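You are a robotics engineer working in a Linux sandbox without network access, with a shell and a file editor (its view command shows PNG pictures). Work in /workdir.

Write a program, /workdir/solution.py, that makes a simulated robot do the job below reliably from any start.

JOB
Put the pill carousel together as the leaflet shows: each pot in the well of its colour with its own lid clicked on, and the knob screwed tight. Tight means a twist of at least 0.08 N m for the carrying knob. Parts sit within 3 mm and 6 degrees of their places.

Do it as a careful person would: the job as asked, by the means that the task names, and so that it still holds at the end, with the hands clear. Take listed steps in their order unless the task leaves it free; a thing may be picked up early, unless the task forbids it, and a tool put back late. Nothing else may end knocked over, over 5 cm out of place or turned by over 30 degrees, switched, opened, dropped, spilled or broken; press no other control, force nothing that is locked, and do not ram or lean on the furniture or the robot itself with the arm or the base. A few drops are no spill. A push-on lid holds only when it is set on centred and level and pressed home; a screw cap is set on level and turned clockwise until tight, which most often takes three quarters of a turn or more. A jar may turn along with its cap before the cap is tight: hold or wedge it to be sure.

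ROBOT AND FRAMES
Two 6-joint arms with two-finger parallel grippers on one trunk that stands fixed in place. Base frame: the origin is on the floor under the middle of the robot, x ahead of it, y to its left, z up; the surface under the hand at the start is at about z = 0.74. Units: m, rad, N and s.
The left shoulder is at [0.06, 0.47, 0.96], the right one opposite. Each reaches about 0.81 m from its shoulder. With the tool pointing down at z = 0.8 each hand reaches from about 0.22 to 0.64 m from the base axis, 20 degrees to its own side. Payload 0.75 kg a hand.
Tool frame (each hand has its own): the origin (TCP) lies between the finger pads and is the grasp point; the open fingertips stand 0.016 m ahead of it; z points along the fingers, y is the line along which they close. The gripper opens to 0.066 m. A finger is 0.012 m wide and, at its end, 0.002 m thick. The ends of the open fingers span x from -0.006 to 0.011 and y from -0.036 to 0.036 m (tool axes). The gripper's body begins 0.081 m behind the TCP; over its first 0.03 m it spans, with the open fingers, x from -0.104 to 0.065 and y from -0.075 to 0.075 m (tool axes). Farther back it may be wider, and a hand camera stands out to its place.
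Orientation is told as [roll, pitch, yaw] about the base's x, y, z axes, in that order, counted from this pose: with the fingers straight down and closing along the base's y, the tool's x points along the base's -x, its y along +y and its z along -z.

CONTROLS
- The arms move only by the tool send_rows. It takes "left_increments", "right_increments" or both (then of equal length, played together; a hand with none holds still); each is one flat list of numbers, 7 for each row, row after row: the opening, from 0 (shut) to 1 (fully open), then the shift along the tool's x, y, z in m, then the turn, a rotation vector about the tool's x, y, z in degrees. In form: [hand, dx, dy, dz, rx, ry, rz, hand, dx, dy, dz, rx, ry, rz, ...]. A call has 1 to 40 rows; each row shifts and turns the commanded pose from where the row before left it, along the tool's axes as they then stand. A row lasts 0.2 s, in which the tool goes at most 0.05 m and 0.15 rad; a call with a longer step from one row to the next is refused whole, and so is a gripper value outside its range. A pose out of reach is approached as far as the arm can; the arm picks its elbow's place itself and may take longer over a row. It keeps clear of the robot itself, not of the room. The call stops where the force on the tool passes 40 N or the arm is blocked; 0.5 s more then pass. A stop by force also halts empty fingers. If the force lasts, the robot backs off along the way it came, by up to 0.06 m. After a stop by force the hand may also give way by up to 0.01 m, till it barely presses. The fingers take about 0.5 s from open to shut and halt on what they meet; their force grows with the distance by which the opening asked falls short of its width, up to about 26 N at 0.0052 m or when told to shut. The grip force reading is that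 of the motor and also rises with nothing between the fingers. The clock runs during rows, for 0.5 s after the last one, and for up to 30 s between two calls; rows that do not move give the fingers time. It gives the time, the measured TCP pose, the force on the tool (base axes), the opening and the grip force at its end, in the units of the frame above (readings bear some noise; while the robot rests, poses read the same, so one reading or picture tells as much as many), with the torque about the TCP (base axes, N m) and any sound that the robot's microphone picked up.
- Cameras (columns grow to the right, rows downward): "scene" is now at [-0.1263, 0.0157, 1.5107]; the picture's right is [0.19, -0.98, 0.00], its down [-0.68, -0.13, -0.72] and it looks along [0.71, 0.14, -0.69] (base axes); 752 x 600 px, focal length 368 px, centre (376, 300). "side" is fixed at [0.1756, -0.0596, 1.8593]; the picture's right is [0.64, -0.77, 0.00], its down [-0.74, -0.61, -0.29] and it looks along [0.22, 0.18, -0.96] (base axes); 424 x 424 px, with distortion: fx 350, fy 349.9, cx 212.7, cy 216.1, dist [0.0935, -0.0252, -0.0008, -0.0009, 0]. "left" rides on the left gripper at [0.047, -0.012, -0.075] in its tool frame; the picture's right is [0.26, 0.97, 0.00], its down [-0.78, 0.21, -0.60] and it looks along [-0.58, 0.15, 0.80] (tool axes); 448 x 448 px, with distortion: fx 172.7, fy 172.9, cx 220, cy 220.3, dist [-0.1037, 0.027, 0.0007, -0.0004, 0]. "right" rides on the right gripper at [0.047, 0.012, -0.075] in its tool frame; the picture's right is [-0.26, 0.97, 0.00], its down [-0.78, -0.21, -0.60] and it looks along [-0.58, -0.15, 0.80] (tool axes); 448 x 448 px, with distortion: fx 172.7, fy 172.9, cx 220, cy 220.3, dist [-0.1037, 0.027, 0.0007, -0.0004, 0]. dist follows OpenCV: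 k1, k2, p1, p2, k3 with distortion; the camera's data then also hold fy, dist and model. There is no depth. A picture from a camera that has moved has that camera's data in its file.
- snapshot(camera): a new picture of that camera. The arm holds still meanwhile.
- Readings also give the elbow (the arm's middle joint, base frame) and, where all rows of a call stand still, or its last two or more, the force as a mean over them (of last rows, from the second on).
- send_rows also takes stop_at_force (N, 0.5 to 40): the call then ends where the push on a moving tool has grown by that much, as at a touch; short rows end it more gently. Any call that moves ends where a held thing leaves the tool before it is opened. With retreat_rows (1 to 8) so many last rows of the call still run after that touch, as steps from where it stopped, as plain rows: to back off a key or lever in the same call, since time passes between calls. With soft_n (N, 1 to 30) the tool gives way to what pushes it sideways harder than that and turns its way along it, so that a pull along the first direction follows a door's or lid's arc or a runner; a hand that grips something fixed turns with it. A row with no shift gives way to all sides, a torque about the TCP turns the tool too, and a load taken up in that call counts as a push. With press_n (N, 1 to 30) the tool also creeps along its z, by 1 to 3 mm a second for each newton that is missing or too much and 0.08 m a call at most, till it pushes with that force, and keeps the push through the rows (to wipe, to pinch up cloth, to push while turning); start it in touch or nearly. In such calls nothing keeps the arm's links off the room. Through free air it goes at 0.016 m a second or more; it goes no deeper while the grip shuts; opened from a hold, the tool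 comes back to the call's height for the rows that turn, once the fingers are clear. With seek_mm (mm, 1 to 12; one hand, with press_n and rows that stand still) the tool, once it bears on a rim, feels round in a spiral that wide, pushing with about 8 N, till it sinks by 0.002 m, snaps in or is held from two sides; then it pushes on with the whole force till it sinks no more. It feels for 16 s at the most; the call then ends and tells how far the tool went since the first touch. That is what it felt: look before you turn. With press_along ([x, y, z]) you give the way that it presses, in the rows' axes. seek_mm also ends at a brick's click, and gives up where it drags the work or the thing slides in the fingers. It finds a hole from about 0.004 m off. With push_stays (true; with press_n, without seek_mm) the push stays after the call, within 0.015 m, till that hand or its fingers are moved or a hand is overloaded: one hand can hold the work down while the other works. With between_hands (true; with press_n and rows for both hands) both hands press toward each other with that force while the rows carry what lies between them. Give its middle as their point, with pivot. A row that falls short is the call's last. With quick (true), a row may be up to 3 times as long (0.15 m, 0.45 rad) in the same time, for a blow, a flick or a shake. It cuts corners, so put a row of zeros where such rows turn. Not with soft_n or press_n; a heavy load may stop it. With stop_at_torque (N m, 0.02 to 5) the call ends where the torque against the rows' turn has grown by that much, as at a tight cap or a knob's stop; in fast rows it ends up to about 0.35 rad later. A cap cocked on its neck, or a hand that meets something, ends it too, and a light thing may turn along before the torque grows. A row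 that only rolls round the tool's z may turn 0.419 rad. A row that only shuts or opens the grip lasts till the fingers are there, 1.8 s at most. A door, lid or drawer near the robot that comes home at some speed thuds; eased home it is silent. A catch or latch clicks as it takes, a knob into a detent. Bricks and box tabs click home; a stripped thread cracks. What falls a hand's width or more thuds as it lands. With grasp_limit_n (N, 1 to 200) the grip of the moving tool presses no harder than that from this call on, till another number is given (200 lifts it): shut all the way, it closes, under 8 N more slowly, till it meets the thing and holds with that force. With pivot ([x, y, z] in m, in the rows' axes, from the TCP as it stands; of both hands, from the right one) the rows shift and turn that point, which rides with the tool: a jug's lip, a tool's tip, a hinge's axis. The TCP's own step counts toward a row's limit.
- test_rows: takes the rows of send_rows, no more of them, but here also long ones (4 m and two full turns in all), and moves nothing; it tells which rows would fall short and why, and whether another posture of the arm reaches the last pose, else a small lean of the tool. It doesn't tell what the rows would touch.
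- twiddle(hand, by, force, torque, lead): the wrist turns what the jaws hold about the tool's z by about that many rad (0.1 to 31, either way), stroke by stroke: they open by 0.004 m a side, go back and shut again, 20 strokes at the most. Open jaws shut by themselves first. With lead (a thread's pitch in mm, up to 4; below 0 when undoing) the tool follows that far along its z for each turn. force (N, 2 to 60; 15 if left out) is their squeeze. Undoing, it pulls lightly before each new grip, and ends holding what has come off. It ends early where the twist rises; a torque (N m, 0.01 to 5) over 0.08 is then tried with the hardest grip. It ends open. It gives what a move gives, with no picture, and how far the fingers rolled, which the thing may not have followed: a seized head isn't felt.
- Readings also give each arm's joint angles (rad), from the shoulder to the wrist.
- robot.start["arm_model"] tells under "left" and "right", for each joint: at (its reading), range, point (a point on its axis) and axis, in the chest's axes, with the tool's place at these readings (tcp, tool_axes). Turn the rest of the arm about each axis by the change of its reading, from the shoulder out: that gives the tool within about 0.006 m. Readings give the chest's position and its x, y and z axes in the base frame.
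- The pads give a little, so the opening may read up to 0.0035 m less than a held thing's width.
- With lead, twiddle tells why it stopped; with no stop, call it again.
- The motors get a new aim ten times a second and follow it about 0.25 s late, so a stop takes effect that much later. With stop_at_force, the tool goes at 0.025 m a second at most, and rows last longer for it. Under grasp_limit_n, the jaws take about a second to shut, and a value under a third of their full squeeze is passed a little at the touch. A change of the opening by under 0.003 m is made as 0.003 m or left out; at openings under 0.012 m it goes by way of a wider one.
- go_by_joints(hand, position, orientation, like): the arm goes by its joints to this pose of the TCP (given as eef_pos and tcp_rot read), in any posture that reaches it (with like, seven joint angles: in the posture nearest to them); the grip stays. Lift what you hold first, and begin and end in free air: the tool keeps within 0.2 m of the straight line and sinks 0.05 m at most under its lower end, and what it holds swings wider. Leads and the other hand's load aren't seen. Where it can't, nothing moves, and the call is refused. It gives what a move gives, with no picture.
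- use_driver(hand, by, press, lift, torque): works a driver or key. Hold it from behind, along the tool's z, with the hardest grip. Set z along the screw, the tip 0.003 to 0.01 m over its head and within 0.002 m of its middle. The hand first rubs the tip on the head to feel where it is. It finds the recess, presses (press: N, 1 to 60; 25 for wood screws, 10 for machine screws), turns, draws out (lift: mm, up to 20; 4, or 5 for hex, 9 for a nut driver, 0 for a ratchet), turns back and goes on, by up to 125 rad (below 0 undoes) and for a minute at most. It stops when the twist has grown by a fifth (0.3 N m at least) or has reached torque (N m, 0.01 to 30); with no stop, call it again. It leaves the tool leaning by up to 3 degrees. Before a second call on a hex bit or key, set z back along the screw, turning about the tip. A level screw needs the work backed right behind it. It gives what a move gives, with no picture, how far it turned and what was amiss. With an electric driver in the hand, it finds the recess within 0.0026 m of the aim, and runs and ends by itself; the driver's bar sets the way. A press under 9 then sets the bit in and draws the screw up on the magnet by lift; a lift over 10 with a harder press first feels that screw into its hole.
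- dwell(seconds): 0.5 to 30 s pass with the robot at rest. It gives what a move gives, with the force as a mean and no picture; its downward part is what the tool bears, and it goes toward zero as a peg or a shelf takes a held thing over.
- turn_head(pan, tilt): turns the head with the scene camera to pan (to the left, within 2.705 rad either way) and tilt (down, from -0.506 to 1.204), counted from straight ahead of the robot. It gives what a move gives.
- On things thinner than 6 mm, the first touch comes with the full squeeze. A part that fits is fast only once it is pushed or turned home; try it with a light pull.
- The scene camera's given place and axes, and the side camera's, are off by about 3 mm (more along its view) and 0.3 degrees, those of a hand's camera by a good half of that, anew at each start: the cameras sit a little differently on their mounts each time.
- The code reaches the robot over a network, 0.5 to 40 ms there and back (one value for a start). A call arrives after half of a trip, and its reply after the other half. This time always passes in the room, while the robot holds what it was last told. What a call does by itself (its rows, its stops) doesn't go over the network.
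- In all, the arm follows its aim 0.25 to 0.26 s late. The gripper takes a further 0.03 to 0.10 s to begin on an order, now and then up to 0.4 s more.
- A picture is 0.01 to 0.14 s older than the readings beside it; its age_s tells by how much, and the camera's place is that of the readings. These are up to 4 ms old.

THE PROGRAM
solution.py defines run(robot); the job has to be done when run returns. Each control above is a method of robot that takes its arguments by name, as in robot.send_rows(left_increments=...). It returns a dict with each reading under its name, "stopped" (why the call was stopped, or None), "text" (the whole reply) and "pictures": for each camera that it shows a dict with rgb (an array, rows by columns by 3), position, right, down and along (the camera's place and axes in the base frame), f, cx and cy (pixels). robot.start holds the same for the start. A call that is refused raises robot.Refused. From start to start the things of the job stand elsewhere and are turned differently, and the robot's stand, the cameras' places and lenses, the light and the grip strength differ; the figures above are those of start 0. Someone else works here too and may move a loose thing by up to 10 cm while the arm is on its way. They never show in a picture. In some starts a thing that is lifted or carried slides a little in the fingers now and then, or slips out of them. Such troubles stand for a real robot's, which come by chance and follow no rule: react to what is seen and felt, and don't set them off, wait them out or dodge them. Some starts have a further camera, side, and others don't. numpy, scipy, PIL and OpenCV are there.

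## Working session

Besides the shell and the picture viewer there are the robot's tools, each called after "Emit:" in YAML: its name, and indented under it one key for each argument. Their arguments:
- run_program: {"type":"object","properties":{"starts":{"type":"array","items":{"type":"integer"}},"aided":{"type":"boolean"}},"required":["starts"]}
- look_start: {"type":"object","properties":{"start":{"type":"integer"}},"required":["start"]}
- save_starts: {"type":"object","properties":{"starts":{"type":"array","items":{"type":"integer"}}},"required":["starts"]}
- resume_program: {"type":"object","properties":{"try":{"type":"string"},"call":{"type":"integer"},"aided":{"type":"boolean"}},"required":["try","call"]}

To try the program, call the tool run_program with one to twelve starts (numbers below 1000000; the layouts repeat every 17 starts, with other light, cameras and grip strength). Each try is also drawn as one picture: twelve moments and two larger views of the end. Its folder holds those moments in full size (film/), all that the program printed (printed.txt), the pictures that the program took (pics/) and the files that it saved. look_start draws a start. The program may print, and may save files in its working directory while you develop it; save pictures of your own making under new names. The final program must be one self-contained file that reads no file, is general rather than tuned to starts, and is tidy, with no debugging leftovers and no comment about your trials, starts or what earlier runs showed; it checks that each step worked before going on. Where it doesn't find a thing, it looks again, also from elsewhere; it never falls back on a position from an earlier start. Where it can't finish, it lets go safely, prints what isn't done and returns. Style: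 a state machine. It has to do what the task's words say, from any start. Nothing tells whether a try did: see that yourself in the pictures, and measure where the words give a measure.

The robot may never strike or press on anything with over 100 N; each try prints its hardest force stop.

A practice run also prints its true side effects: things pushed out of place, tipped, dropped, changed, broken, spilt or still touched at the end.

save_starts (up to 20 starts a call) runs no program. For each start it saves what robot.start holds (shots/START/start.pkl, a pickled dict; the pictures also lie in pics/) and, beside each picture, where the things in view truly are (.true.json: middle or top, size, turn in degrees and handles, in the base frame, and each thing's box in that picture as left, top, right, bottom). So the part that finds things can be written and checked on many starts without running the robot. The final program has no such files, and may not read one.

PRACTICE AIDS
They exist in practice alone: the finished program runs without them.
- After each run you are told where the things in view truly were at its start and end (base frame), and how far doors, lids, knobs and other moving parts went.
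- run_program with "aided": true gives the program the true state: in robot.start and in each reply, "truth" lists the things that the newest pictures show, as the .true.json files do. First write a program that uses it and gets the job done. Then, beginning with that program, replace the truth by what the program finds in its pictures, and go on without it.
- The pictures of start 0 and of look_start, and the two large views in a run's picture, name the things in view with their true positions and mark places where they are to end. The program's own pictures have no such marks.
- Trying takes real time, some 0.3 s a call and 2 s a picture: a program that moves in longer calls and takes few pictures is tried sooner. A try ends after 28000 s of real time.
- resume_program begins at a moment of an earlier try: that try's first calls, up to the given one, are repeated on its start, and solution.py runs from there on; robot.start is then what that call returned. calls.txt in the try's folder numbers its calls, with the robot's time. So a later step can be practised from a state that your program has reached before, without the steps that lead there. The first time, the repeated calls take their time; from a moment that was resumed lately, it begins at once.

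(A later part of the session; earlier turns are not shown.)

Emit:
run_program:
  starts: [5,6,13,9,11,14,15,16,27,17,20,21]
  aided: true

```text
start 5: the program ran to its end; ended at 926 s after 562 calls; force stops 0; side effects: none; picture: runs/017_start5/film.png
truly, at the start (base frame, m): carousel foot middle [0.483, 0.183, 0.806], turned -97.0 degrees; glide ring middle [0.35, 0.296, 0.744], turned -87.0 degrees; carousel turntable middle [0.556, 0.421, 0.754], turned -64.0 degrees; red pill pot middle [0.699, -0.105, 0.757], turned 23.0 degrees; orange pill pot middle [0.523, 0.034, 0.757], turned -94.0 degrees; yellow pill pot middle [0.598, -0.163, 0.757], turned -60.0 degrees; green pill pot middle [0.495, -0.236, 0.757], turned -13.0 degrees; blue pill pot middle [0.681, -0.245, 0.757], turned -64.0 degrees; purple pill pot middle [0.523, -0.044, 0.757], turned 94.0 degrees; pink pill pot middle [0.645, 0.184, 0.757], turned 75.0 degrees; long column middle [0.352, 0.072, 0.76], turned -94.0 degrees; dose dish middle [0.352, 0.376, 0.747], turned -5.0 degrees; short column middle [0.284, 0.369, 0.746], turned -9.0 degrees; red pot lid middle [0.34, -0.152, 0.746], turned -94.0 degrees; orange pot lid middle [0.589, -0.064, 0.746], turned 9.0 degrees; yellow pot lid middle [0.453, -0.152, 0.746], turned -33.0 degrees
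truly, at the end (base frame, m): carousel foot middle [0.403, 0.139, 0.805], turned -124.0 degrees; glide ring middle [0.402, 0.14, 0.76], turned -98.0 degrees; carousel turntable middle [0.403, 0.14, 0.778], turned -169.0 degrees; red pill pot middle [0.389, 0.205, 0.786], turned 70.0 degrees; orange pill pot middle [0.445, 0.191, 0.786], turned 177.0 degrees; yellow pill pot middle [0.469, 0.138, 0.786], turned 88.0 degrees; green pill pot middle [0.443, 0.087, 0.786], turned 87.0 degrees; blue pill pot middle [0.386, 0.076, 0.786], turned -11.0 degrees; purple pill pot middle [0.342, 0.113, 0.786], turned 68.0 degrees; pink pill pot middle [0.343, 0.171, 0.786], turned 73.0 degrees; long column middle [0.402, 0.14, 0.812], turned -93.0 degrees; dose dish middle [0.402, 0.14, 0.839], turned -46.0 degrees; short column middle [0.402, 0.139, 0.852], turned -43.0 degrees; red pot lid middle [0.389, 0.205, 0.801], turned 104.0 degrees; orange pot lid middle [0.445, 0.191, 0.801], turned -165.0 degrees; yellow pot lid middle [0.469, 0.138, 0.801], turned 105.0 degrees
Setback: the pink lid is not at its place
The carousel is put together.

start 6: the program ran to its end; ended at 858 s after 504 calls; force stops 0; side effects: pcar mon is still touched; picture: runs/017_start6/film.png
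truly, at the start (base frame, m): carousel foot middle [0.507, 0.134, 0.806], turned 89.0 degrees; glide ring middle [0.345, 0.146, 0.744], turned -81.0 degrees; carousel turntable middle [0.505, 0.364, 0.754], turned 11.0 degrees; red pill pot middle [0.563, -0.014, 0.757], turned 155.0 degrees; orange pill pot middle [0.635, -0.132, 0.757], turned 170.0 degrees; yellow pill pot middle [0.533, -0.252, 0.757], turned 51.0 degrees; green pill pot middle [0.617, -0.27, 0.757], turned 40.0 degrees; blue pill pot middle [0.455, -0.427, 0.757], turned -105.0 degrees; purple pill pot middle [0.311, -0.185, 0.757], turned 123.0 degrees; pink pill pot middle [0.563, -0.177, 0.757], turned -16.0 degrees; long column middle [0.328, 0.058, 0.76], turned -18.0 degrees; dose dish middle [0.305, 0.253, 0.747], turned -126.0 degrees; short column middle [0.299, 0.375, 0.746], turned 100.0 degrees; red pot lid middle [0.621, -0.411, 0.746], turned -21.0 degrees; orange pot lid middle [0.328, -0.294, 0.746], turned -177.0 degrees; yellow pot lid middle [0.397, -0.002, 0.746], turned -116.0 degrees
truly, at the end (base frame, m): carousel foot middle [0.461, 0.119, 0.806], turned 85.0 degrees; glide ring middle [0.461, 0.12, 0.76], turned -72.0 degrees; carousel turntable middle [0.461, 0.12, 0.778], turned -17.0 degrees; red pill pot middle [0.443, 0.055, 0.786], turned -172.0 degrees; orange pill pot middle [0.394, -0.002, 0.765], turned -73.0 degrees; yellow pill pot middle [0.402, 0.153, 0.786], turned -28.0 degrees; green pill pot middle [0.451, 0.186, 0.786], turned -46.0 degrees; blue pill pot middle [0.506, 0.169, 0.786], turned 89.0 degrees; purple pill pot middle [0.527, 0.115, 0.786], turned -146.0 degrees; pink pill pot middle [0.499, 0.064, 0.786], turned 80.0 degrees;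 long column middle [0.328, 0.058, 0.76], turned -18.0 degrees; dose dish middle [0.305, 0.253, 0.747], turned -126.0 degrees; short column middle [0.299, 0.375, 0.746], turned 100.0 degrees; red pot lid middle [0.339, -0.006, 0.746], turned 24.0 degrees; orange pot lid middle [0.399, 0.008, 0.776], turned -21.0 degrees; yellow pot lid middle [0.402, 0.153, 0.801], turned 134.0 degrees
Setback: the ring did not go in
Setback: the red lid did not click on
Setback: the red lid did not click on
Setback: the red lid did not click on
Setback: the foot has moved
Setback: the fingers did not close on the foot
Setback: the fingers did not close on the foot
Setback: the fingers did not close on the red lid
Setback: the right arm: out of reach
Setback: the fingers did not close on the red lid
Setback: the right arm: out of reach
Not done: red lid, pink lid, purple lid, blue lid, long column, dish, short column, knob

start 13: the program ran to its end; ended at 909 s after 541 calls; force stops 0; side effects: none; picture: runs/017_start13/film.png
truly, at the start (base frame, m): carousel foot middle [0.572, 0.074, 0.806], turned -92.0 degrees; glide ring middle [0.397, 0.021, 0.744], turned 32.0 degrees; carousel turntable middle [0.51, 0.411, 0.754], turned -64.0 degrees; red pill pot middle [0.599, 0.232, 0.757], turned -149.0 degrees; orange pill pot middle [0.475, 0.204, 0.757], turned -14.0 degrees; yellow pill pot middle [0.665, -0.189, 0.757], turned 162.0 degrees; green pill pot middle [0.525, -0.264, 0.757], turned -70.0 degrees; blue pill pot middle [0.651, -0.305, 0.757], turned 67.0 degrees; purple pill pot middle [0.495, -0.338, 0.757], turned -110.0 degrees; pink pill pot middle [0.65, -0.072, 0.757], turned 116.0 degrees; long column middle [0.537, 0.24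, 0.76], turned 169.0 degrees; dose dish middle [0.4, 0.219, 0.747], turned -84.0 degrees; short column middle [0.283, 0.486, 0.746], turned -10.0 degrees; red pot lid middle [0.462, -0.451, 0.746], turned -169.0 degrees; orange pot lid middle [0.293, -0.05, 0.746], turned -47.0 degrees; yellow pot lid middle [0.391, -0.069, 0.746], turned 50.0 degrees
truly, at the end (base frame, m): carousel foot middle [0.446, 0.086, 0.805], turned -104.0 degrees; glide ring middle [0.445, 0.087, 0.76], turned 24.0 degrees; carousel turntable middle [0.445, 0.087, 0.778], turned -168.0 degrees; red pill pot middle [0.431, 0.153, 0.786], turned 154.0 degrees; orange pill pot middle [0.487, 0.138, 0.786], turned -75.0 degrees; yellow pill pot middle [0.512, 0.086, 0.786], turned -42.0 degrees; green pill pot middle [0.487, 0.034, 0.786], turned 18.0 degrees; blue pill pot middle [0.431, 0.022, 0.786], turned 126.0 degrees; purple pill pot middle [0.385, 0.059, 0.786], turned -104.0 degrees; pink pill pot middle [0.386, 0.116, 0.786], turned 36.0 degrees; long column middle [0.446, 0.086, 0.812], turned 146.0 degrees; dose dish middle [0.445, 0.086, 0.839], turned -88.0 degrees; short column middle [0.445, 0.086, 0.852], turned -64.0 degrees; red pot lid middle [0.431, 0.153, 0.801], turned 81.0 degrees; orange pot lid middle [0.487, 0.138, 0.801], turned -103.0 degrees; yellow pot lid middle [0.512, 0.086, 0.801], turned 161.0 degrees
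The carousel is put together.

start 9: the program ran to its end; ended at 864 s after 525 calls; force stops 0; side effects: none; picture: runs/017_start9/film.png
truly, at the start (base frame, m): carousel foot middle [0.487, 0.081, 0.806], turned 180.0 degrees; glide ring middle [0.332, 0.089, 0.744], turned 49.0 degrees; carousel turntable middle [0.521, 0.376, 0.754], turned -117.0 degrees; red pill pot middle [0.336, -0.146, 0.757], turned 145.0 degrees; orange pill pot middle [0.545, -0.054, 0.757], turned 95.0 degrees; yellow pill pot middle [0.571, -0.149, 0.757], turned -53.0 degrees; green pill pot middle [0.315, -0.443, 0.757], turned 167.0 degrees; blue pill pot middle [0.65, -0.372, 0.757], turned -29.0 degrees; purple pill pot middle [0.578, -0.369, 0.757], turned -89.0 degrees; pink pill pot middle [0.424, -0.118, 0.757], turned 43.0 degrees; long column middle [0.302, 0.212, 0.76], turned 58.0 degrees; dose dish middle [0.319, 0.321, 0.747], turned 65.0 degrees; short column middle [0.29, 0.39, 0.746], turned 73.0 degrees; red pot lid middle [0.463, -0.45, 0.746], turned 131.0 degrees; orange pot lid middle [0.5, -0.171, 0.746], turned -96.0 degrees; yellow pot lid middle [0.3, -0.05, 0.746], turned -19.0 degrees
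truly, at the end (base frame, m): carousel foot middle [0.451, 0.088, 0.805], turned 175.0 degrees; glide ring middle [0.451, 0.088, 0.76], turned 35.0 degrees; carousel turntable middle [0.451, 0.088, 0.778], turned -169.0 degrees; red pill pot middle [0.438, 0.153, 0.786], turned 16.0 degrees; orange pill pot middle [0.493, 0.139, 0.786], turned -73.0 degrees; green pill pot middle [0.491, 0.035, 0.786], turned -45.0 degrees; blue pill pot middle [0.434, 0.024, 0.786], turned 32.0 degrees; purple pill pot middle [0.39, 0.062, 0.786], turned -77.0 degrees; pink pill pot middle [0.392, 0.119, 0.786], turned -25.0 degrees; long column middle [0.45, 0.088, 0.812], turned 57.0 degrees; dose dish middle [0.45, 0.088, 0.839], turned 46.0 degrees; short column middle [0.45, 0.088, 0.852], turned 43.0 degrees; red pot lid middle [0.438, 0.153, 0.801], turned 12.0 degrees; orange pot lid middle [0.493, 0.139, 0.801], turned 98.0 degrees; yellow pot lid middle [0.517, 0.087, 0.801], turned -136.0 degrees; green pot lid middle [0.491, 0.035, 0.801], turned 112.0 degrees
Setback: the knob did not go in
Setback: the knob did not go in
The carousel is put together.

start 11: the program ran to its end; ended at 875 s after 508 calls; force stops 0; side effects: none; picture: runs/017_start11/film.png
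truly, at the start (base frame, m): carousel foot middle [0.504, -0.039, 0.806], turned -90.0 degrees; glide ring middle [0.358, 0.028, 0.744], turned -154.0 degrees; carousel turntable middle [0.538, 0.222, 0.754], turned -58.0 degrees; red pill pot middle [0.638, -0.321, 0.757], turned 75.0 degrees; orange pill pot middle [0.397, -0.199, 0.757], turned 105.0 degrees; yellow pill pot middle [0.623, -0.118, 0.757], turned -87.0 degrees; green pill pot middle [0.557, -0.316, 0.757], turned -176.0 degrees; blue pill pot middle [0.523, -0.183, 0.757], turned -87.0 degrees; purple pill pot middle [0.491, -0.259, 0.757], turned 69.0 degrees; pink pill pot middle [0.575, -0.434, 0.757], turned -143.0 degrees; long column middle [0.31, 0.359, 0.76], turned 41.0 degrees; dose dish middle [0.344, 0.171, 0.747], turned -59.0 degrees; short column middle [0.494, 0.444, 0.746], turned -14.0 degrees; red pot lid middle [0.287, -0.457, 0.746], turned 4.0 degrees; orange pot lid middle [0.543, -0.543, 0.746], turned 140.0 degrees; yellow pot lid middle [0.66, -0.247, 0.746], turned -24.0 degrees
truly, at the end (base frame, m): carousel foot middle [0.394, 0.061, 0.805], turned -92.0 degrees; glide ring middle [0.394, 0.061, 0.76], turned -166.0 degrees; carousel turntable middle [0.394, 0.061, 0.778], turned -179.0 degrees; red pill pot middle [0.392, 0.127, 0.786], turned -26.0 degrees; orange pill pot middle [0.445, 0.103, 0.786], turned -72.0 degrees; yellow pill pot middle [0.459, 0.048, 0.786], turned 58.0 degrees; green pill pot middle [0.424, 0.002, 0.786], turned -74.0 degrees; blue pill pot middle [0.367, 0.001, 0.786], turned -54.0 degrees; purple pill pot middle [0.33, 0.045, 0.786], turned 49.0 degrees; pink pill pot middle [0.341, 0.101, 0.786], turned 177.0 degrees; long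 column middle [0.394, 0.061, 0.812], turned 1.0 degrees; dose dish middle [0.394, 0.061, 0.839], turned -69.0 degrees; short column middle [0.394, 0.061, 0.852], turned -71.0 degrees; red pot lid middle [0.392, 0.127, 0.801], turned -124.0 degrees; orange pot lid middle [0.445, 0.103, 0.801], turned 25.0 degrees; yellow pot lid middle [0.459, 0.048, 0.801], turned 129.0 degrees
The carousel is put together.

start 14: the program ran to its end; ended at 1034 s after 585 calls; force stops 0; side effects: none; picture: runs/017_start14/film.png
truly, at the start (base frame, m): carousel foot middle [0.571, 0.075, 0.806], turned 102.0 degrees; glide ring middle [0.405, 0.087, 0.744], turned -10.0 degrees; carousel turntable middle [0.529, 0.333, 0.754], turned 12.0 degrees; red pill pot middle [0.499, -0.078, 0.757], turned 14.0 degrees; orange pill pot middle [0.445, -0.4, 0.757], turned -138.0 degrees; yellow pill pot middle [0.549, -0.4, 0.757], turned 93.0 degrees; green pill pot middle [0.549, -0.169, 0.757], turned 90.0 degrees; blue pill pot middle [0.622, -0.158, 0.757], turned 111.0 degrees; purple pill pot middle [0.685, -0.236, 0.757], turned -72.0 degrees; pink pill pot middle [0.462, -0.486, 0.757], turned -60.0 degrees; long column middle [0.308, 0.137, 0.76], turned -62.0 degrees; dose dish middle [0.342, 0.331, 0.747], turned -73.0 degrees; short column middle [0.286, 0.438, 0.746], turned -164.0 degrees; red pot lid middle [0.315, -0.232, 0.746], turned -41.0 degrees; orange pot lid middle [0.475, -0.217, 0.746], turned -80.0 degrees; yellow pot lid middle [0.393, -0.148, 0.746], turned -62.0 degrees
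truly, at the end (base frame, m): carousel foot middle [0.461, 0.122, 0.805], turned 40.0 degrees; glide ring middle [0.462, 0.121, 0.76], turned -12.0 degrees; carousel turntable middle [0.461, 0.122, 0.778], turned 135.0 degrees; red pill pot middle [0.507, 0.169, 0.786], turned -162.0 degrees; orange pill pot middle [0.527, 0.115, 0.786], turned 62.0 degrees; yellow pill pot middle [0.497, 0.066, 0.786], turned -136.0 degrees; green pill pot middle [0.439, 0.059, 0.786], turned 128.0 degrees; blue pill pot middle [0.398, 0.099, 0.786], turned 100.0 degrees; purple pill pot middle [0.405, 0.157, 0.786], turned -117.0 degrees; pink pill pot middle [0.453, 0.188, 0.786], turned -155.0 degrees; long column middle [0.461, 0.121, 0.812], turned -105.0 degrees; dose dish middle [0.461, 0.121, 0.839], turned -145.0 degrees; short column middle [0.461, 0.121, 0.852], turned 107.0 degrees; red pot lid middle [0.507, 0.169, 0.801], turned 101.0 degrees; orange pot lid middle [0.527, 0.115, 0.801], turned 21.0 degrees; yellow pot lid middle [0.497, 0.066, 0.801], turned 46.0 degrees
Setback: the ring is not where it was
The carousel is put together.

start 15: the program ran to its end; ended at 908 s after 527 calls; force stops 0; side effects: none; picture: runs/017_start15/film.png
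truly, at the start (base frame, m): carousel foot middle [0.478, -0.024, 0.806], turned -99.0 degrees; glide ring middle [0.313, 0.059, 0.744], turned -55.0 degrees; carousel turntable middle [0.514, 0.271, 0.754], turned 157.0 degrees; red pill pot middle [0.58, -0.237, 0.757], turned -27.0 degrees; orange pill pot middle [0.501, -0.4, 0.757], turned 112.0 degrees; yellow pill pot middle [0.655, -0.051, 0.757], turned -7.0 degrees; green pill pot middle [0.413, -0.511, 0.757], turned -116.0 degrees; blue pill pot middle [0.69, -0.337, 0.757], turned -74.0 degrees; purple pill pot middle [0.503, -0.26, 0.757], turned -104.0 degrees; pink pill pot middle [0.464, -0.178, 0.757], turned 126.0 degrees; long column middle [0.345, 0.138, 0.76], turned -67.0 degrees; dose dish middle [0.326, 0.245, 0.747], turned -56.0 degrees; short column middle [0.438, 0.439, 0.746], turned 134.0 degrees; red pot lid middle [0.307, -0.373, 0.746], turned -104.0 degrees; orange pot lid middle [0.518, -0.506, 0.746], turned 117.0 degrees; yellow pot lid middle [0.34, -0.187, 0.746], turned 72.0 degrees
truly, at the end (base frame, m): carousel foot middle [0.432, 0.068, 0.805], turned -117.0 degrees; glide ring middle [0.432, 0.069, 0.76], turned -67.0 degrees; carousel turntable middle [0.432, 0.069, 0.778], turned 173.0 degrees; red pill pot middle [0.439, 0.135, 0.786], turned -147.0 degrees; orange pill pot middle [0.488, 0.104, 0.786], turned -45.0 degrees; yellow pill pot middle [0.494, 0.046, 0.786], turned 66.0 degrees; green pill pot middle [0.452, 0.006, 0.786], turned -2.0 degrees; blue pill pot middle [0.396, 0.013, 0.786], turned -28.0 degrees; purple pill pot middle [0.365, 0.063, 0.786], turned -113.0 degrees; pink pill pot middle [0.386, 0.117, 0.786], turned 46.0 degrees; long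 column middle [0.431, 0.069, 0.812], turned -100.0 degrees; dose dish middle [0.432, 0.069, 0.839], turned -90.0 degrees; short column middle [0.432, 0.068, 0.852], turned 66.0 degrees; red pot lid middle [0.439, 0.135, 0.801], turned 99.0 degrees; orange pot lid middle [0.488, 0.104, 0.801], turned -58.0 degrees; yellow pot lid middle [0.494, 0.046, 0.801], turned 148.0 degrees
The carousel is put together.

start 16: the program ran to its end; ended at 1195 s after 734 calls; force stops 0; side effects: none; picture: runs/017_start16/film.png
truly, at the start (base frame, m): carousel foot middle [0.426, 0.014, 0.806], turned -90.0 degrees; glide ring middle [0.295, 0.162, 0.744], turned -67.0 degrees; carousel turntable middle [0.485, 0.37, 0.754], turned 2.0 degrees; red pill pot middle [0.582, 0.057, 0.757], turned 4.0 degrees; orange pill pot middle [0.716, -0.276, 0.757], turned 30.0 degrees; yellow pill pot middle [0.426, -0.365, 0.757], turned 176.0 degrees; green pill pot middle [0.454, -0.247, 0.757], turned 11.0 degrees; blue pill pot middle [0.557, -0.185, 0.757], turned 150.0 degrees; purple pill pot middle [0.333, -0.333, 0.757], turned -30.0 degrees; pink pill pot middle [0.489, -0.447, 0.757], turned 144.0 degrees; long column middle [0.49, 0.134, 0.76], turned -175.0 degrees; dose dish middle [0.331, 0.496, 0.747], turned 103.0 degrees; short column middle [0.421, 0.145, 0.746], turned 152.0 degrees; red pot lid middle [0.4, -0.494, 0.746], turned -104.0 degrees; orange pot lid middle [0.353, -0.153, 0.746], turned 111.0 degrees; yellow pot lid middle [0.465, -0.151, 0.746], turned 123.0 degrees
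truly, at the end (base frame, m): carousel foot middle [0.395, 0.047, 0.805], turned -115.0 degrees; glide ring middle [0.395, 0.048, 0.76], turned -90.0 degrees; carousel turntable middle [0.395, 0.047, 0.778], turned 172.0 degrees; red pill pot middle [0.404, 0.114, 0.786], turned -45.0 degrees; orange pill pot middle [0.452, 0.082, 0.786], turned -145.0 degrees; yellow pill pot middle [0.457, 0.024, 0.786], turned -41.0 degrees; green pill pot middle [0.415, -0.016, 0.786], turned 92.0 degrees; blue pill pot middle [0.358, -0.007, 0.786], turned 148.0 degrees; purple pill pot middle [0.329, 0.042, 0.786], turned -60.0 degrees; pink pill pot middle [0.349, 0.095, 0.786], turned 95.0 degrees; long column middle [0.395, 0.047, 0.812], turned -169.0 degrees; dose dish middle [0.395, 0.048, 0.839], turned 22.0 degrees; short column middle [0.395, 0.048, 0.852], turned 163.0 degrees; red pot lid middle [0.404, 0.114, 0.801], turned 127.0 degrees; orange pot lid middle [0.452, 0.082, 0.801], turned -120.0 degrees; yellow pot lid middle [0.457, 0.024, 0.801], turned -108.0 degrees
The carousel is put together.

start 27: the program ran to its end; ended at 933 s after 582 calls; force stops 0; side effects: none; picture: runs/017_start27/film.png
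truly, at the start (base frame, m): carousel foot middle [0.477, 0.137, 0.806], turned 178.0 degrees; glide ring middle [0.294, 0.105, 0.744], turned 11.0 degrees; carousel turntable middle [0.436, 0.376, 0.754], turned -4.0 degrees; red pill pot middle [0.507, -0.01, 0.757], turned 90.0 degrees; orange pill pot middle [0.46, -0.347, 0.757], turned 42.0 degrees; yellow pill pot middle [0.361, -0.268, 0.757], turned 168.0 degrees; green pill pot middle [0.355, -0.343, 0.757], turned -95.0 degrees; blue pill pot middle [0.554, -0.107, 0.757], turned -179.0 degrees; purple pill pot middle [0.62, -0.346, 0.757], turned -115.0 degrees; pink pill pot middle [0.443, -0.155, 0.757], turned -122.0 degrees; long column middle [0.292, 0.231, 0.76], turned 4.0 degrees; dose dish middle [0.28, 0.371, 0.747], turned -108.0 degrees; short column middle [0.365, 0.143, 0.746], turned 1.0 degrees; red pot lid middle [0.249, -0.431, 0.746], turned -111.0 degrees; orange pot lid middle [0.561, -0.253, 0.746], turned -137.0 degrees; yellow pot lid middle [0.256, -0.067, 0.746], turned -56.0 degrees
truly, at the end (base frame, m): carousel foot middle [0.425, 0.117, 0.805], turned 156.0 degrees; glide ring middle [0.424, 0.117, 0.76], turned 26.0 degrees; carousel turntable middle [0.425, 0.117, 0.778], turned 177.0 degrees; red pill pot middle [0.428, 0.183, 0.786], turned -66.0 degrees; orange pill pot middle [0.479, 0.155, 0.786], turned -112.0 degrees; yellow pill pot middle [0.488, 0.098, 0.786], turned -30.0 degrees; green pill pot middle [0.45, 0.055, 0.786], turned -19.0 degrees; blue pill pot middle [0.392, 0.059, 0.786], turned -154.0 degrees; purple pill pot middle [0.359, 0.106, 0.786], turned -107.0 degrees; pink pill pot middle [0.375, 0.161, 0.786], turned 144.0 degrees; long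 column middle [0.424, 0.117, 0.812], turned -10.0 degrees; dose dish middle [0.424, 0.116, 0.839], turned -141.0 degrees; short column middle [0.424, 0.116, 0.852], turned -24.0 degrees; red pot lid middle [0.428, 0.183, 0.801], turned 97.0 degrees; orange pot lid middle [0.479, 0.155, 0.801], turned 52.0 degrees; yellow pot lid middle [0.488, 0.098, 0.801], turned -8.0 degrees
Setback: the pink lid did not click on
Setback: the pink lid did not click on
The carousel is put together.

start 17: the program ran to its end; ended at 932 s after 549 calls; force stops 0; side effects: none; picture: runs/017_start17/film.png
truly, at the start (base frame, m): carousel foot middle [0.572, 0.169, 0.806], turned -93.0 degrees; glide ring middle [0.313, 0.178, 0.744], turned -175.0 degrees; carousel turntable middle [0.529, 0.464, 0.754], turned 25.0 degrees; red pill pot middle [0.611, 0.034, 0.757], turned -143.0 degrees; orange pill pot middle [0.636, -0.197, 0.757], turned 158.0 degrees; yellow pill pot middle [0.548, -0.336, 0.757], turned 40.0 degrees; green pill pot middle [0.467, -0.173, 0.757], turned 159.0 degrees; blue pill pot middle [0.55, -0.103, 0.757], turned -104.0 degrees; purple pill pot middle [0.504, -0.267, 0.757], turned 89.0 degrees; pink pill pot middle [0.388, -0.155, 0.757], turned -149.0 degrees; long column middle [0.419, 0.118, 0.76], turned -154.0 degrees; dose dish middle [0.301, 0.355, 0.747], turned 174.0 degrees; short column middle [0.362, 0.442, 0.746], turned -116.0 degrees; red pot lid middle [0.296, -0.177, 0.746], turned -99.0 degrees; orange pot lid middle [0.431, 0.206, 0.746], turned 116.0 degrees; yellow pot lid middle [0.471, -0.072, 0.746], turned -162.0 degrees
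truly, at the end (base frame, m): carousel foot middle [0.426, 0.111, 0.805], turned -109.0 degrees; glide ring middle [0.426, 0.112, 0.76], turned -167.0 degrees; carousel turntable middle [0.426, 0.112, 0.778], turned -165.0 degrees; red pill pot middle [0.409, 0.176, 0.786], turned 143.0 degrees; orange pill pot middle [0.465, 0.165, 0.786], turned 8.0 degrees; yellow pill pot middle [0.492, 0.114, 0.786], turned -158.0 degrees; green pill pot middle [0.468, 0.061, 0.786], turned -92.0 degrees; blue pill pot middle [0.413, 0.047, 0.786], turned -62.0 degrees; purple pill pot middle [0.367, 0.081, 0.786], turned 96.0 degrees; pink pill pot middle [0.364, 0.138, 0.786], turned 144.0 degrees; long column middle [0.425, 0.111, 0.812], turned -155.0 degrees; dose dish middle [0.426, 0.111, 0.839], turned 153.0 degrees; short column middle [0.425, 0.111, 0.852], turned -156.0 degrees; red pot lid middle [0.409, 0.176, 0.801], turned 105.0 degrees; orange pot lid middle [0.465, 0.165, 0.801], turned 41.0 degrees; yellow pot lid middle [0.492, 0.114, 0.801], turned -27.0 degrees
The carousel is put together.

start 20: the program ran to its end; ended at 944 s after 542 calls; force stops 0; side effects: none; picture: runs/017_start20/film.png
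truly, at the start (base frame, m): carousel foot middle [0.491, -0.096, 0.806], turned -91.0 degrees; glide ring middle [0.36, 0.035, 0.744], turned 176.0 degrees; carousel turntable middle [0.543, 0.2, 0.754], turned 113.0 degrees; red pill pot middle [0.631, -0.09, 0.757], turned -173.0 degrees; orange pill pot middle [0.443, -0.361, 0.757], turned 173.0 degrees; yellow pill pot middle [0.402, -0.29, 0.757], turned -83.0 degrees; green pill pot middle [0.523, -0.403, 0.757], turned 100.0 degrees; blue pill pot middle [0.521, -0.22, 0.757], turned 17.0 degrees; purple pill pot middle [0.599, -0.228, 0.757], turned -98.0 degrees; pink pill pot middle [0.482, -0.541, 0.757], turned -94.0 degrees; long column middle [0.362, -0.093, 0.76], turned -67.0 degrees; dose dish middle [0.368, 0.123, 0.747], turned -90.0 degrees; short column middle [0.279, 0.34, 0.746], turned 12.0 degrees; red pot lid middle [0.371, -0.544, 0.746], turned -172.0 degrees; orange pot lid middle [0.404, -0.438, 0.746], turned -172.0 degrees; yellow pot lid middle [0.289, -0.188, 0.746], turned 104.0 degrees
truly, at the end (base frame, m): carousel foot middle [0.373, 0.054, 0.805], turned -91.0 degrees; glide ring middle [0.373, 0.054, 0.76], turned 158.0 degrees; carousel turntable middle [0.373, 0.055, 0.778], turned 179.0 degrees; red pill pot middle [0.374, 0.121, 0.786], turned 90.0 degrees; orange pill pot middle [0.425, 0.095, 0.786], turned 16.0 degrees; yellow pill pot middle [0.437, 0.038, 0.786], turned 57.0 degrees; green pill pot middle [0.4, -0.006, 0.786], turned -152.0 degrees; blue pill pot middle [0.343, -0.005, 0.786], turned 51.0 degrees; purple pill pot middle [0.308, 0.042, 0.786], turned -119.0 degrees; pink pill pot middle [0.322, 0.097, 0.786], turned -121.0 degrees; long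 column middle [0.373, 0.054, 0.812], turned -77.0 degrees; dose dish middle [0.373, 0.054, 0.839], turned -113.0 degrees; short column middle [0.373, 0.054, 0.852], turned -28.0 degrees; red pot lid middle [0.374, 0.121, 0.801], turned 133.0 degrees; orange pot lid middle [0.425, 0.095, 0.801], turned 10.0 degrees; yellow pot lid middle [0.437, 0.038, 0.801], turned -175.0 degrees
Setback: the left arm: stopped in row 4 (left hand): the held thing left the tool; the commanded pose is now the measured one
Setback: the red pot is not where it was
Setback: the left arm: out of reach
The carousel is put together.

start 21: the program ran to its end; ended at 785 s after 485 calls; force stops 0; side effects: none; picture: runs/017_start21/film.png
truly, at the start (base frame, m): carousel foot middle [0.436, 0.04, 0.806], turned -97.0 degrees; glide ring middle [0.575, -0.016, 0.744], turned -162.0 degrees; carousel turntable middle [0.494, 0.267, 0.754], turned -177.0 degrees; red pill pot middle [0.493, -0.22, 0.757], turned -5.0 degrees; orange pill pot middle [0.443, -0.13, 0.757], turned 34.0 degrees; yellow pill pot middle [0.651, -0.251, 0.757], turned -89.0 degrees; green pill pot middle [0.365, -0.524, 0.757], turned 67.0 degrees; blue pill pot middle [0.541, -0.344, 0.757], turned -102.0 degrees; purple pill pot middle [0.373, -0.228, 0.757], turned -93.0 degrees; pink pill pot middle [0.543, -0.101, 0.757], turned 86.0 degrees; long column middle [0.231, 0.078, 0.76], turned -40.0 degrees; dose dish middle [0.258, 0.195, 0.747], turned -21.0 degrees; short column middle [0.322, 0.303, 0.746], turned 108.0 degrees; red pot lid middle [0.268, -0.362, 0.746], turned 33.0 degrees; orange pot lid middle [0.363, -0.152, 0.746], turned 80.0 degrees; yellow pot lid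 middle [0.423, -0.317, 0.746], turned -166.0 degrees
truly, at the end (base frame, m): carousel foot middle [0.435, 0.053, 0.805], turned -120.0 degrees; glide ring middle [0.435, 0.053, 0.76], turned 170.0 degrees; carousel turntable middle [0.435, 0.053, 0.778], turned 172.0 degrees; red pill pot middle [0.445, 0.119, 0.786], turned -134.0 degrees; orange pill pot middle [0.493, 0.087, 0.786], turned -159.0 degrees; yellow pill pot middle [0.497, 0.029, 0.786], turned 51.0 degrees; green pill pot middle [0.456, -0.011, 0.786], turned -173.0 degrees; blue pill pot middle [0.398, -0.002, 0.786], turned -63.0 degrees; purple pill pot middle [0.369, 0.047, 0.786], turned -116.0 degrees; pink pill pot middle [0.389, 0.101, 0.786], turned -5.0 degrees; long column middle [0.436, 0.053, 0.812], turned 24.0 degrees; dose dish middle [0.435, 0.052, 0.839], turned 32.0 degrees; red pot lid middle [0.445, 0.119, 0.801], turned -166.0 degrees; orange pot lid middle [0.493, 0.087, 0.801], turned -152.0 degrees; yellow pot lid middle [0.497, 0.029, 0.801], turned 2.0 degrees; green pot lid middle [0.456, -0.011, 0.801], turned -16.0 degrees
Setback: the purple pot is not where it was
The carousel is put together.
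```

```bash
cd /workdir; ls; wc -l src/*.py; cat build.sh; cp -r src src_017; ls runs | tail -30
```

```text
__pycache__
build.sh
dv.py
ex2.py
ex3.py
exlib.py
exp
kin.py
layouts.pkl
m1.py
m10.py
m11.py
m12.py
m13.py
m14.py
m15.py
m16.py
m17.py
m18.py
m19.py
m2.py
m20.py
m21.py
m3.py
m4.py
m5.py
m6.py
m7.py
m8.py
m9.py
pics
poses.pkl
rp.py
runs
sheet.py
shots
solution.py
src
src_015
start0
t10.py
t11.py
t12.py
t13.py
t14.py
t15.py
t16.py
t17.py
t18.py
t19.py
t2.py
t20.py
t21.py
t22.py
t23.py
t24.py
t25.py
t26.py
t27.py
t28.py
t29.py
t3.py
t4.py
t5.py
t6.py
t7.py
t8.py
t9.py
t_survey.py
tools.py
   97 src/a_base.py
   63 src/b_parts.py
  220 src/c_vision.py
  125 src/d_survey.py
   61 src/dev.py
  190 src/e_arm.py
   65 src/f_calib.py
   72 src/g_room.py
  210 src/h_bench.py
  378 src/i_hands.py
  264 src/j_job.py
  126 src/vis0.py
 1871 total
#!/bin/bash
# build.sh            -> final solution.py ; build.sh exp/x.py -> dev build
cd /workdir
python3 - "$@" <<'PY'
import sys,glob
parts=[open(f).read().strip('\n') for f in sorted(glob.glob('src/[a-z]_*.py'))]
if len(sys.argv)>1: parts+=[open('src/dev.py').read()]+[open(f).read() for f in sys.argv[1:]]
open('solution.py','w').write('\n\n\n'.join(parts)+'\n')
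PY
python3 -m py_compile solution.py && wc -l solution.py
012_start5
012_start6
012_start7
013_start0
014_start0
015_start0
015_start1
015_start10
015_start12
015_start13
015_start2
015_start3
015_start4
015_start5
015_start6
015_start7
015_start8
016_start10
017_start11
017_start13
017_start14
017_start15
017_start16
017_start17
017_start20
017_start21
017_start27
017_start5
017_start6
017_start9
```

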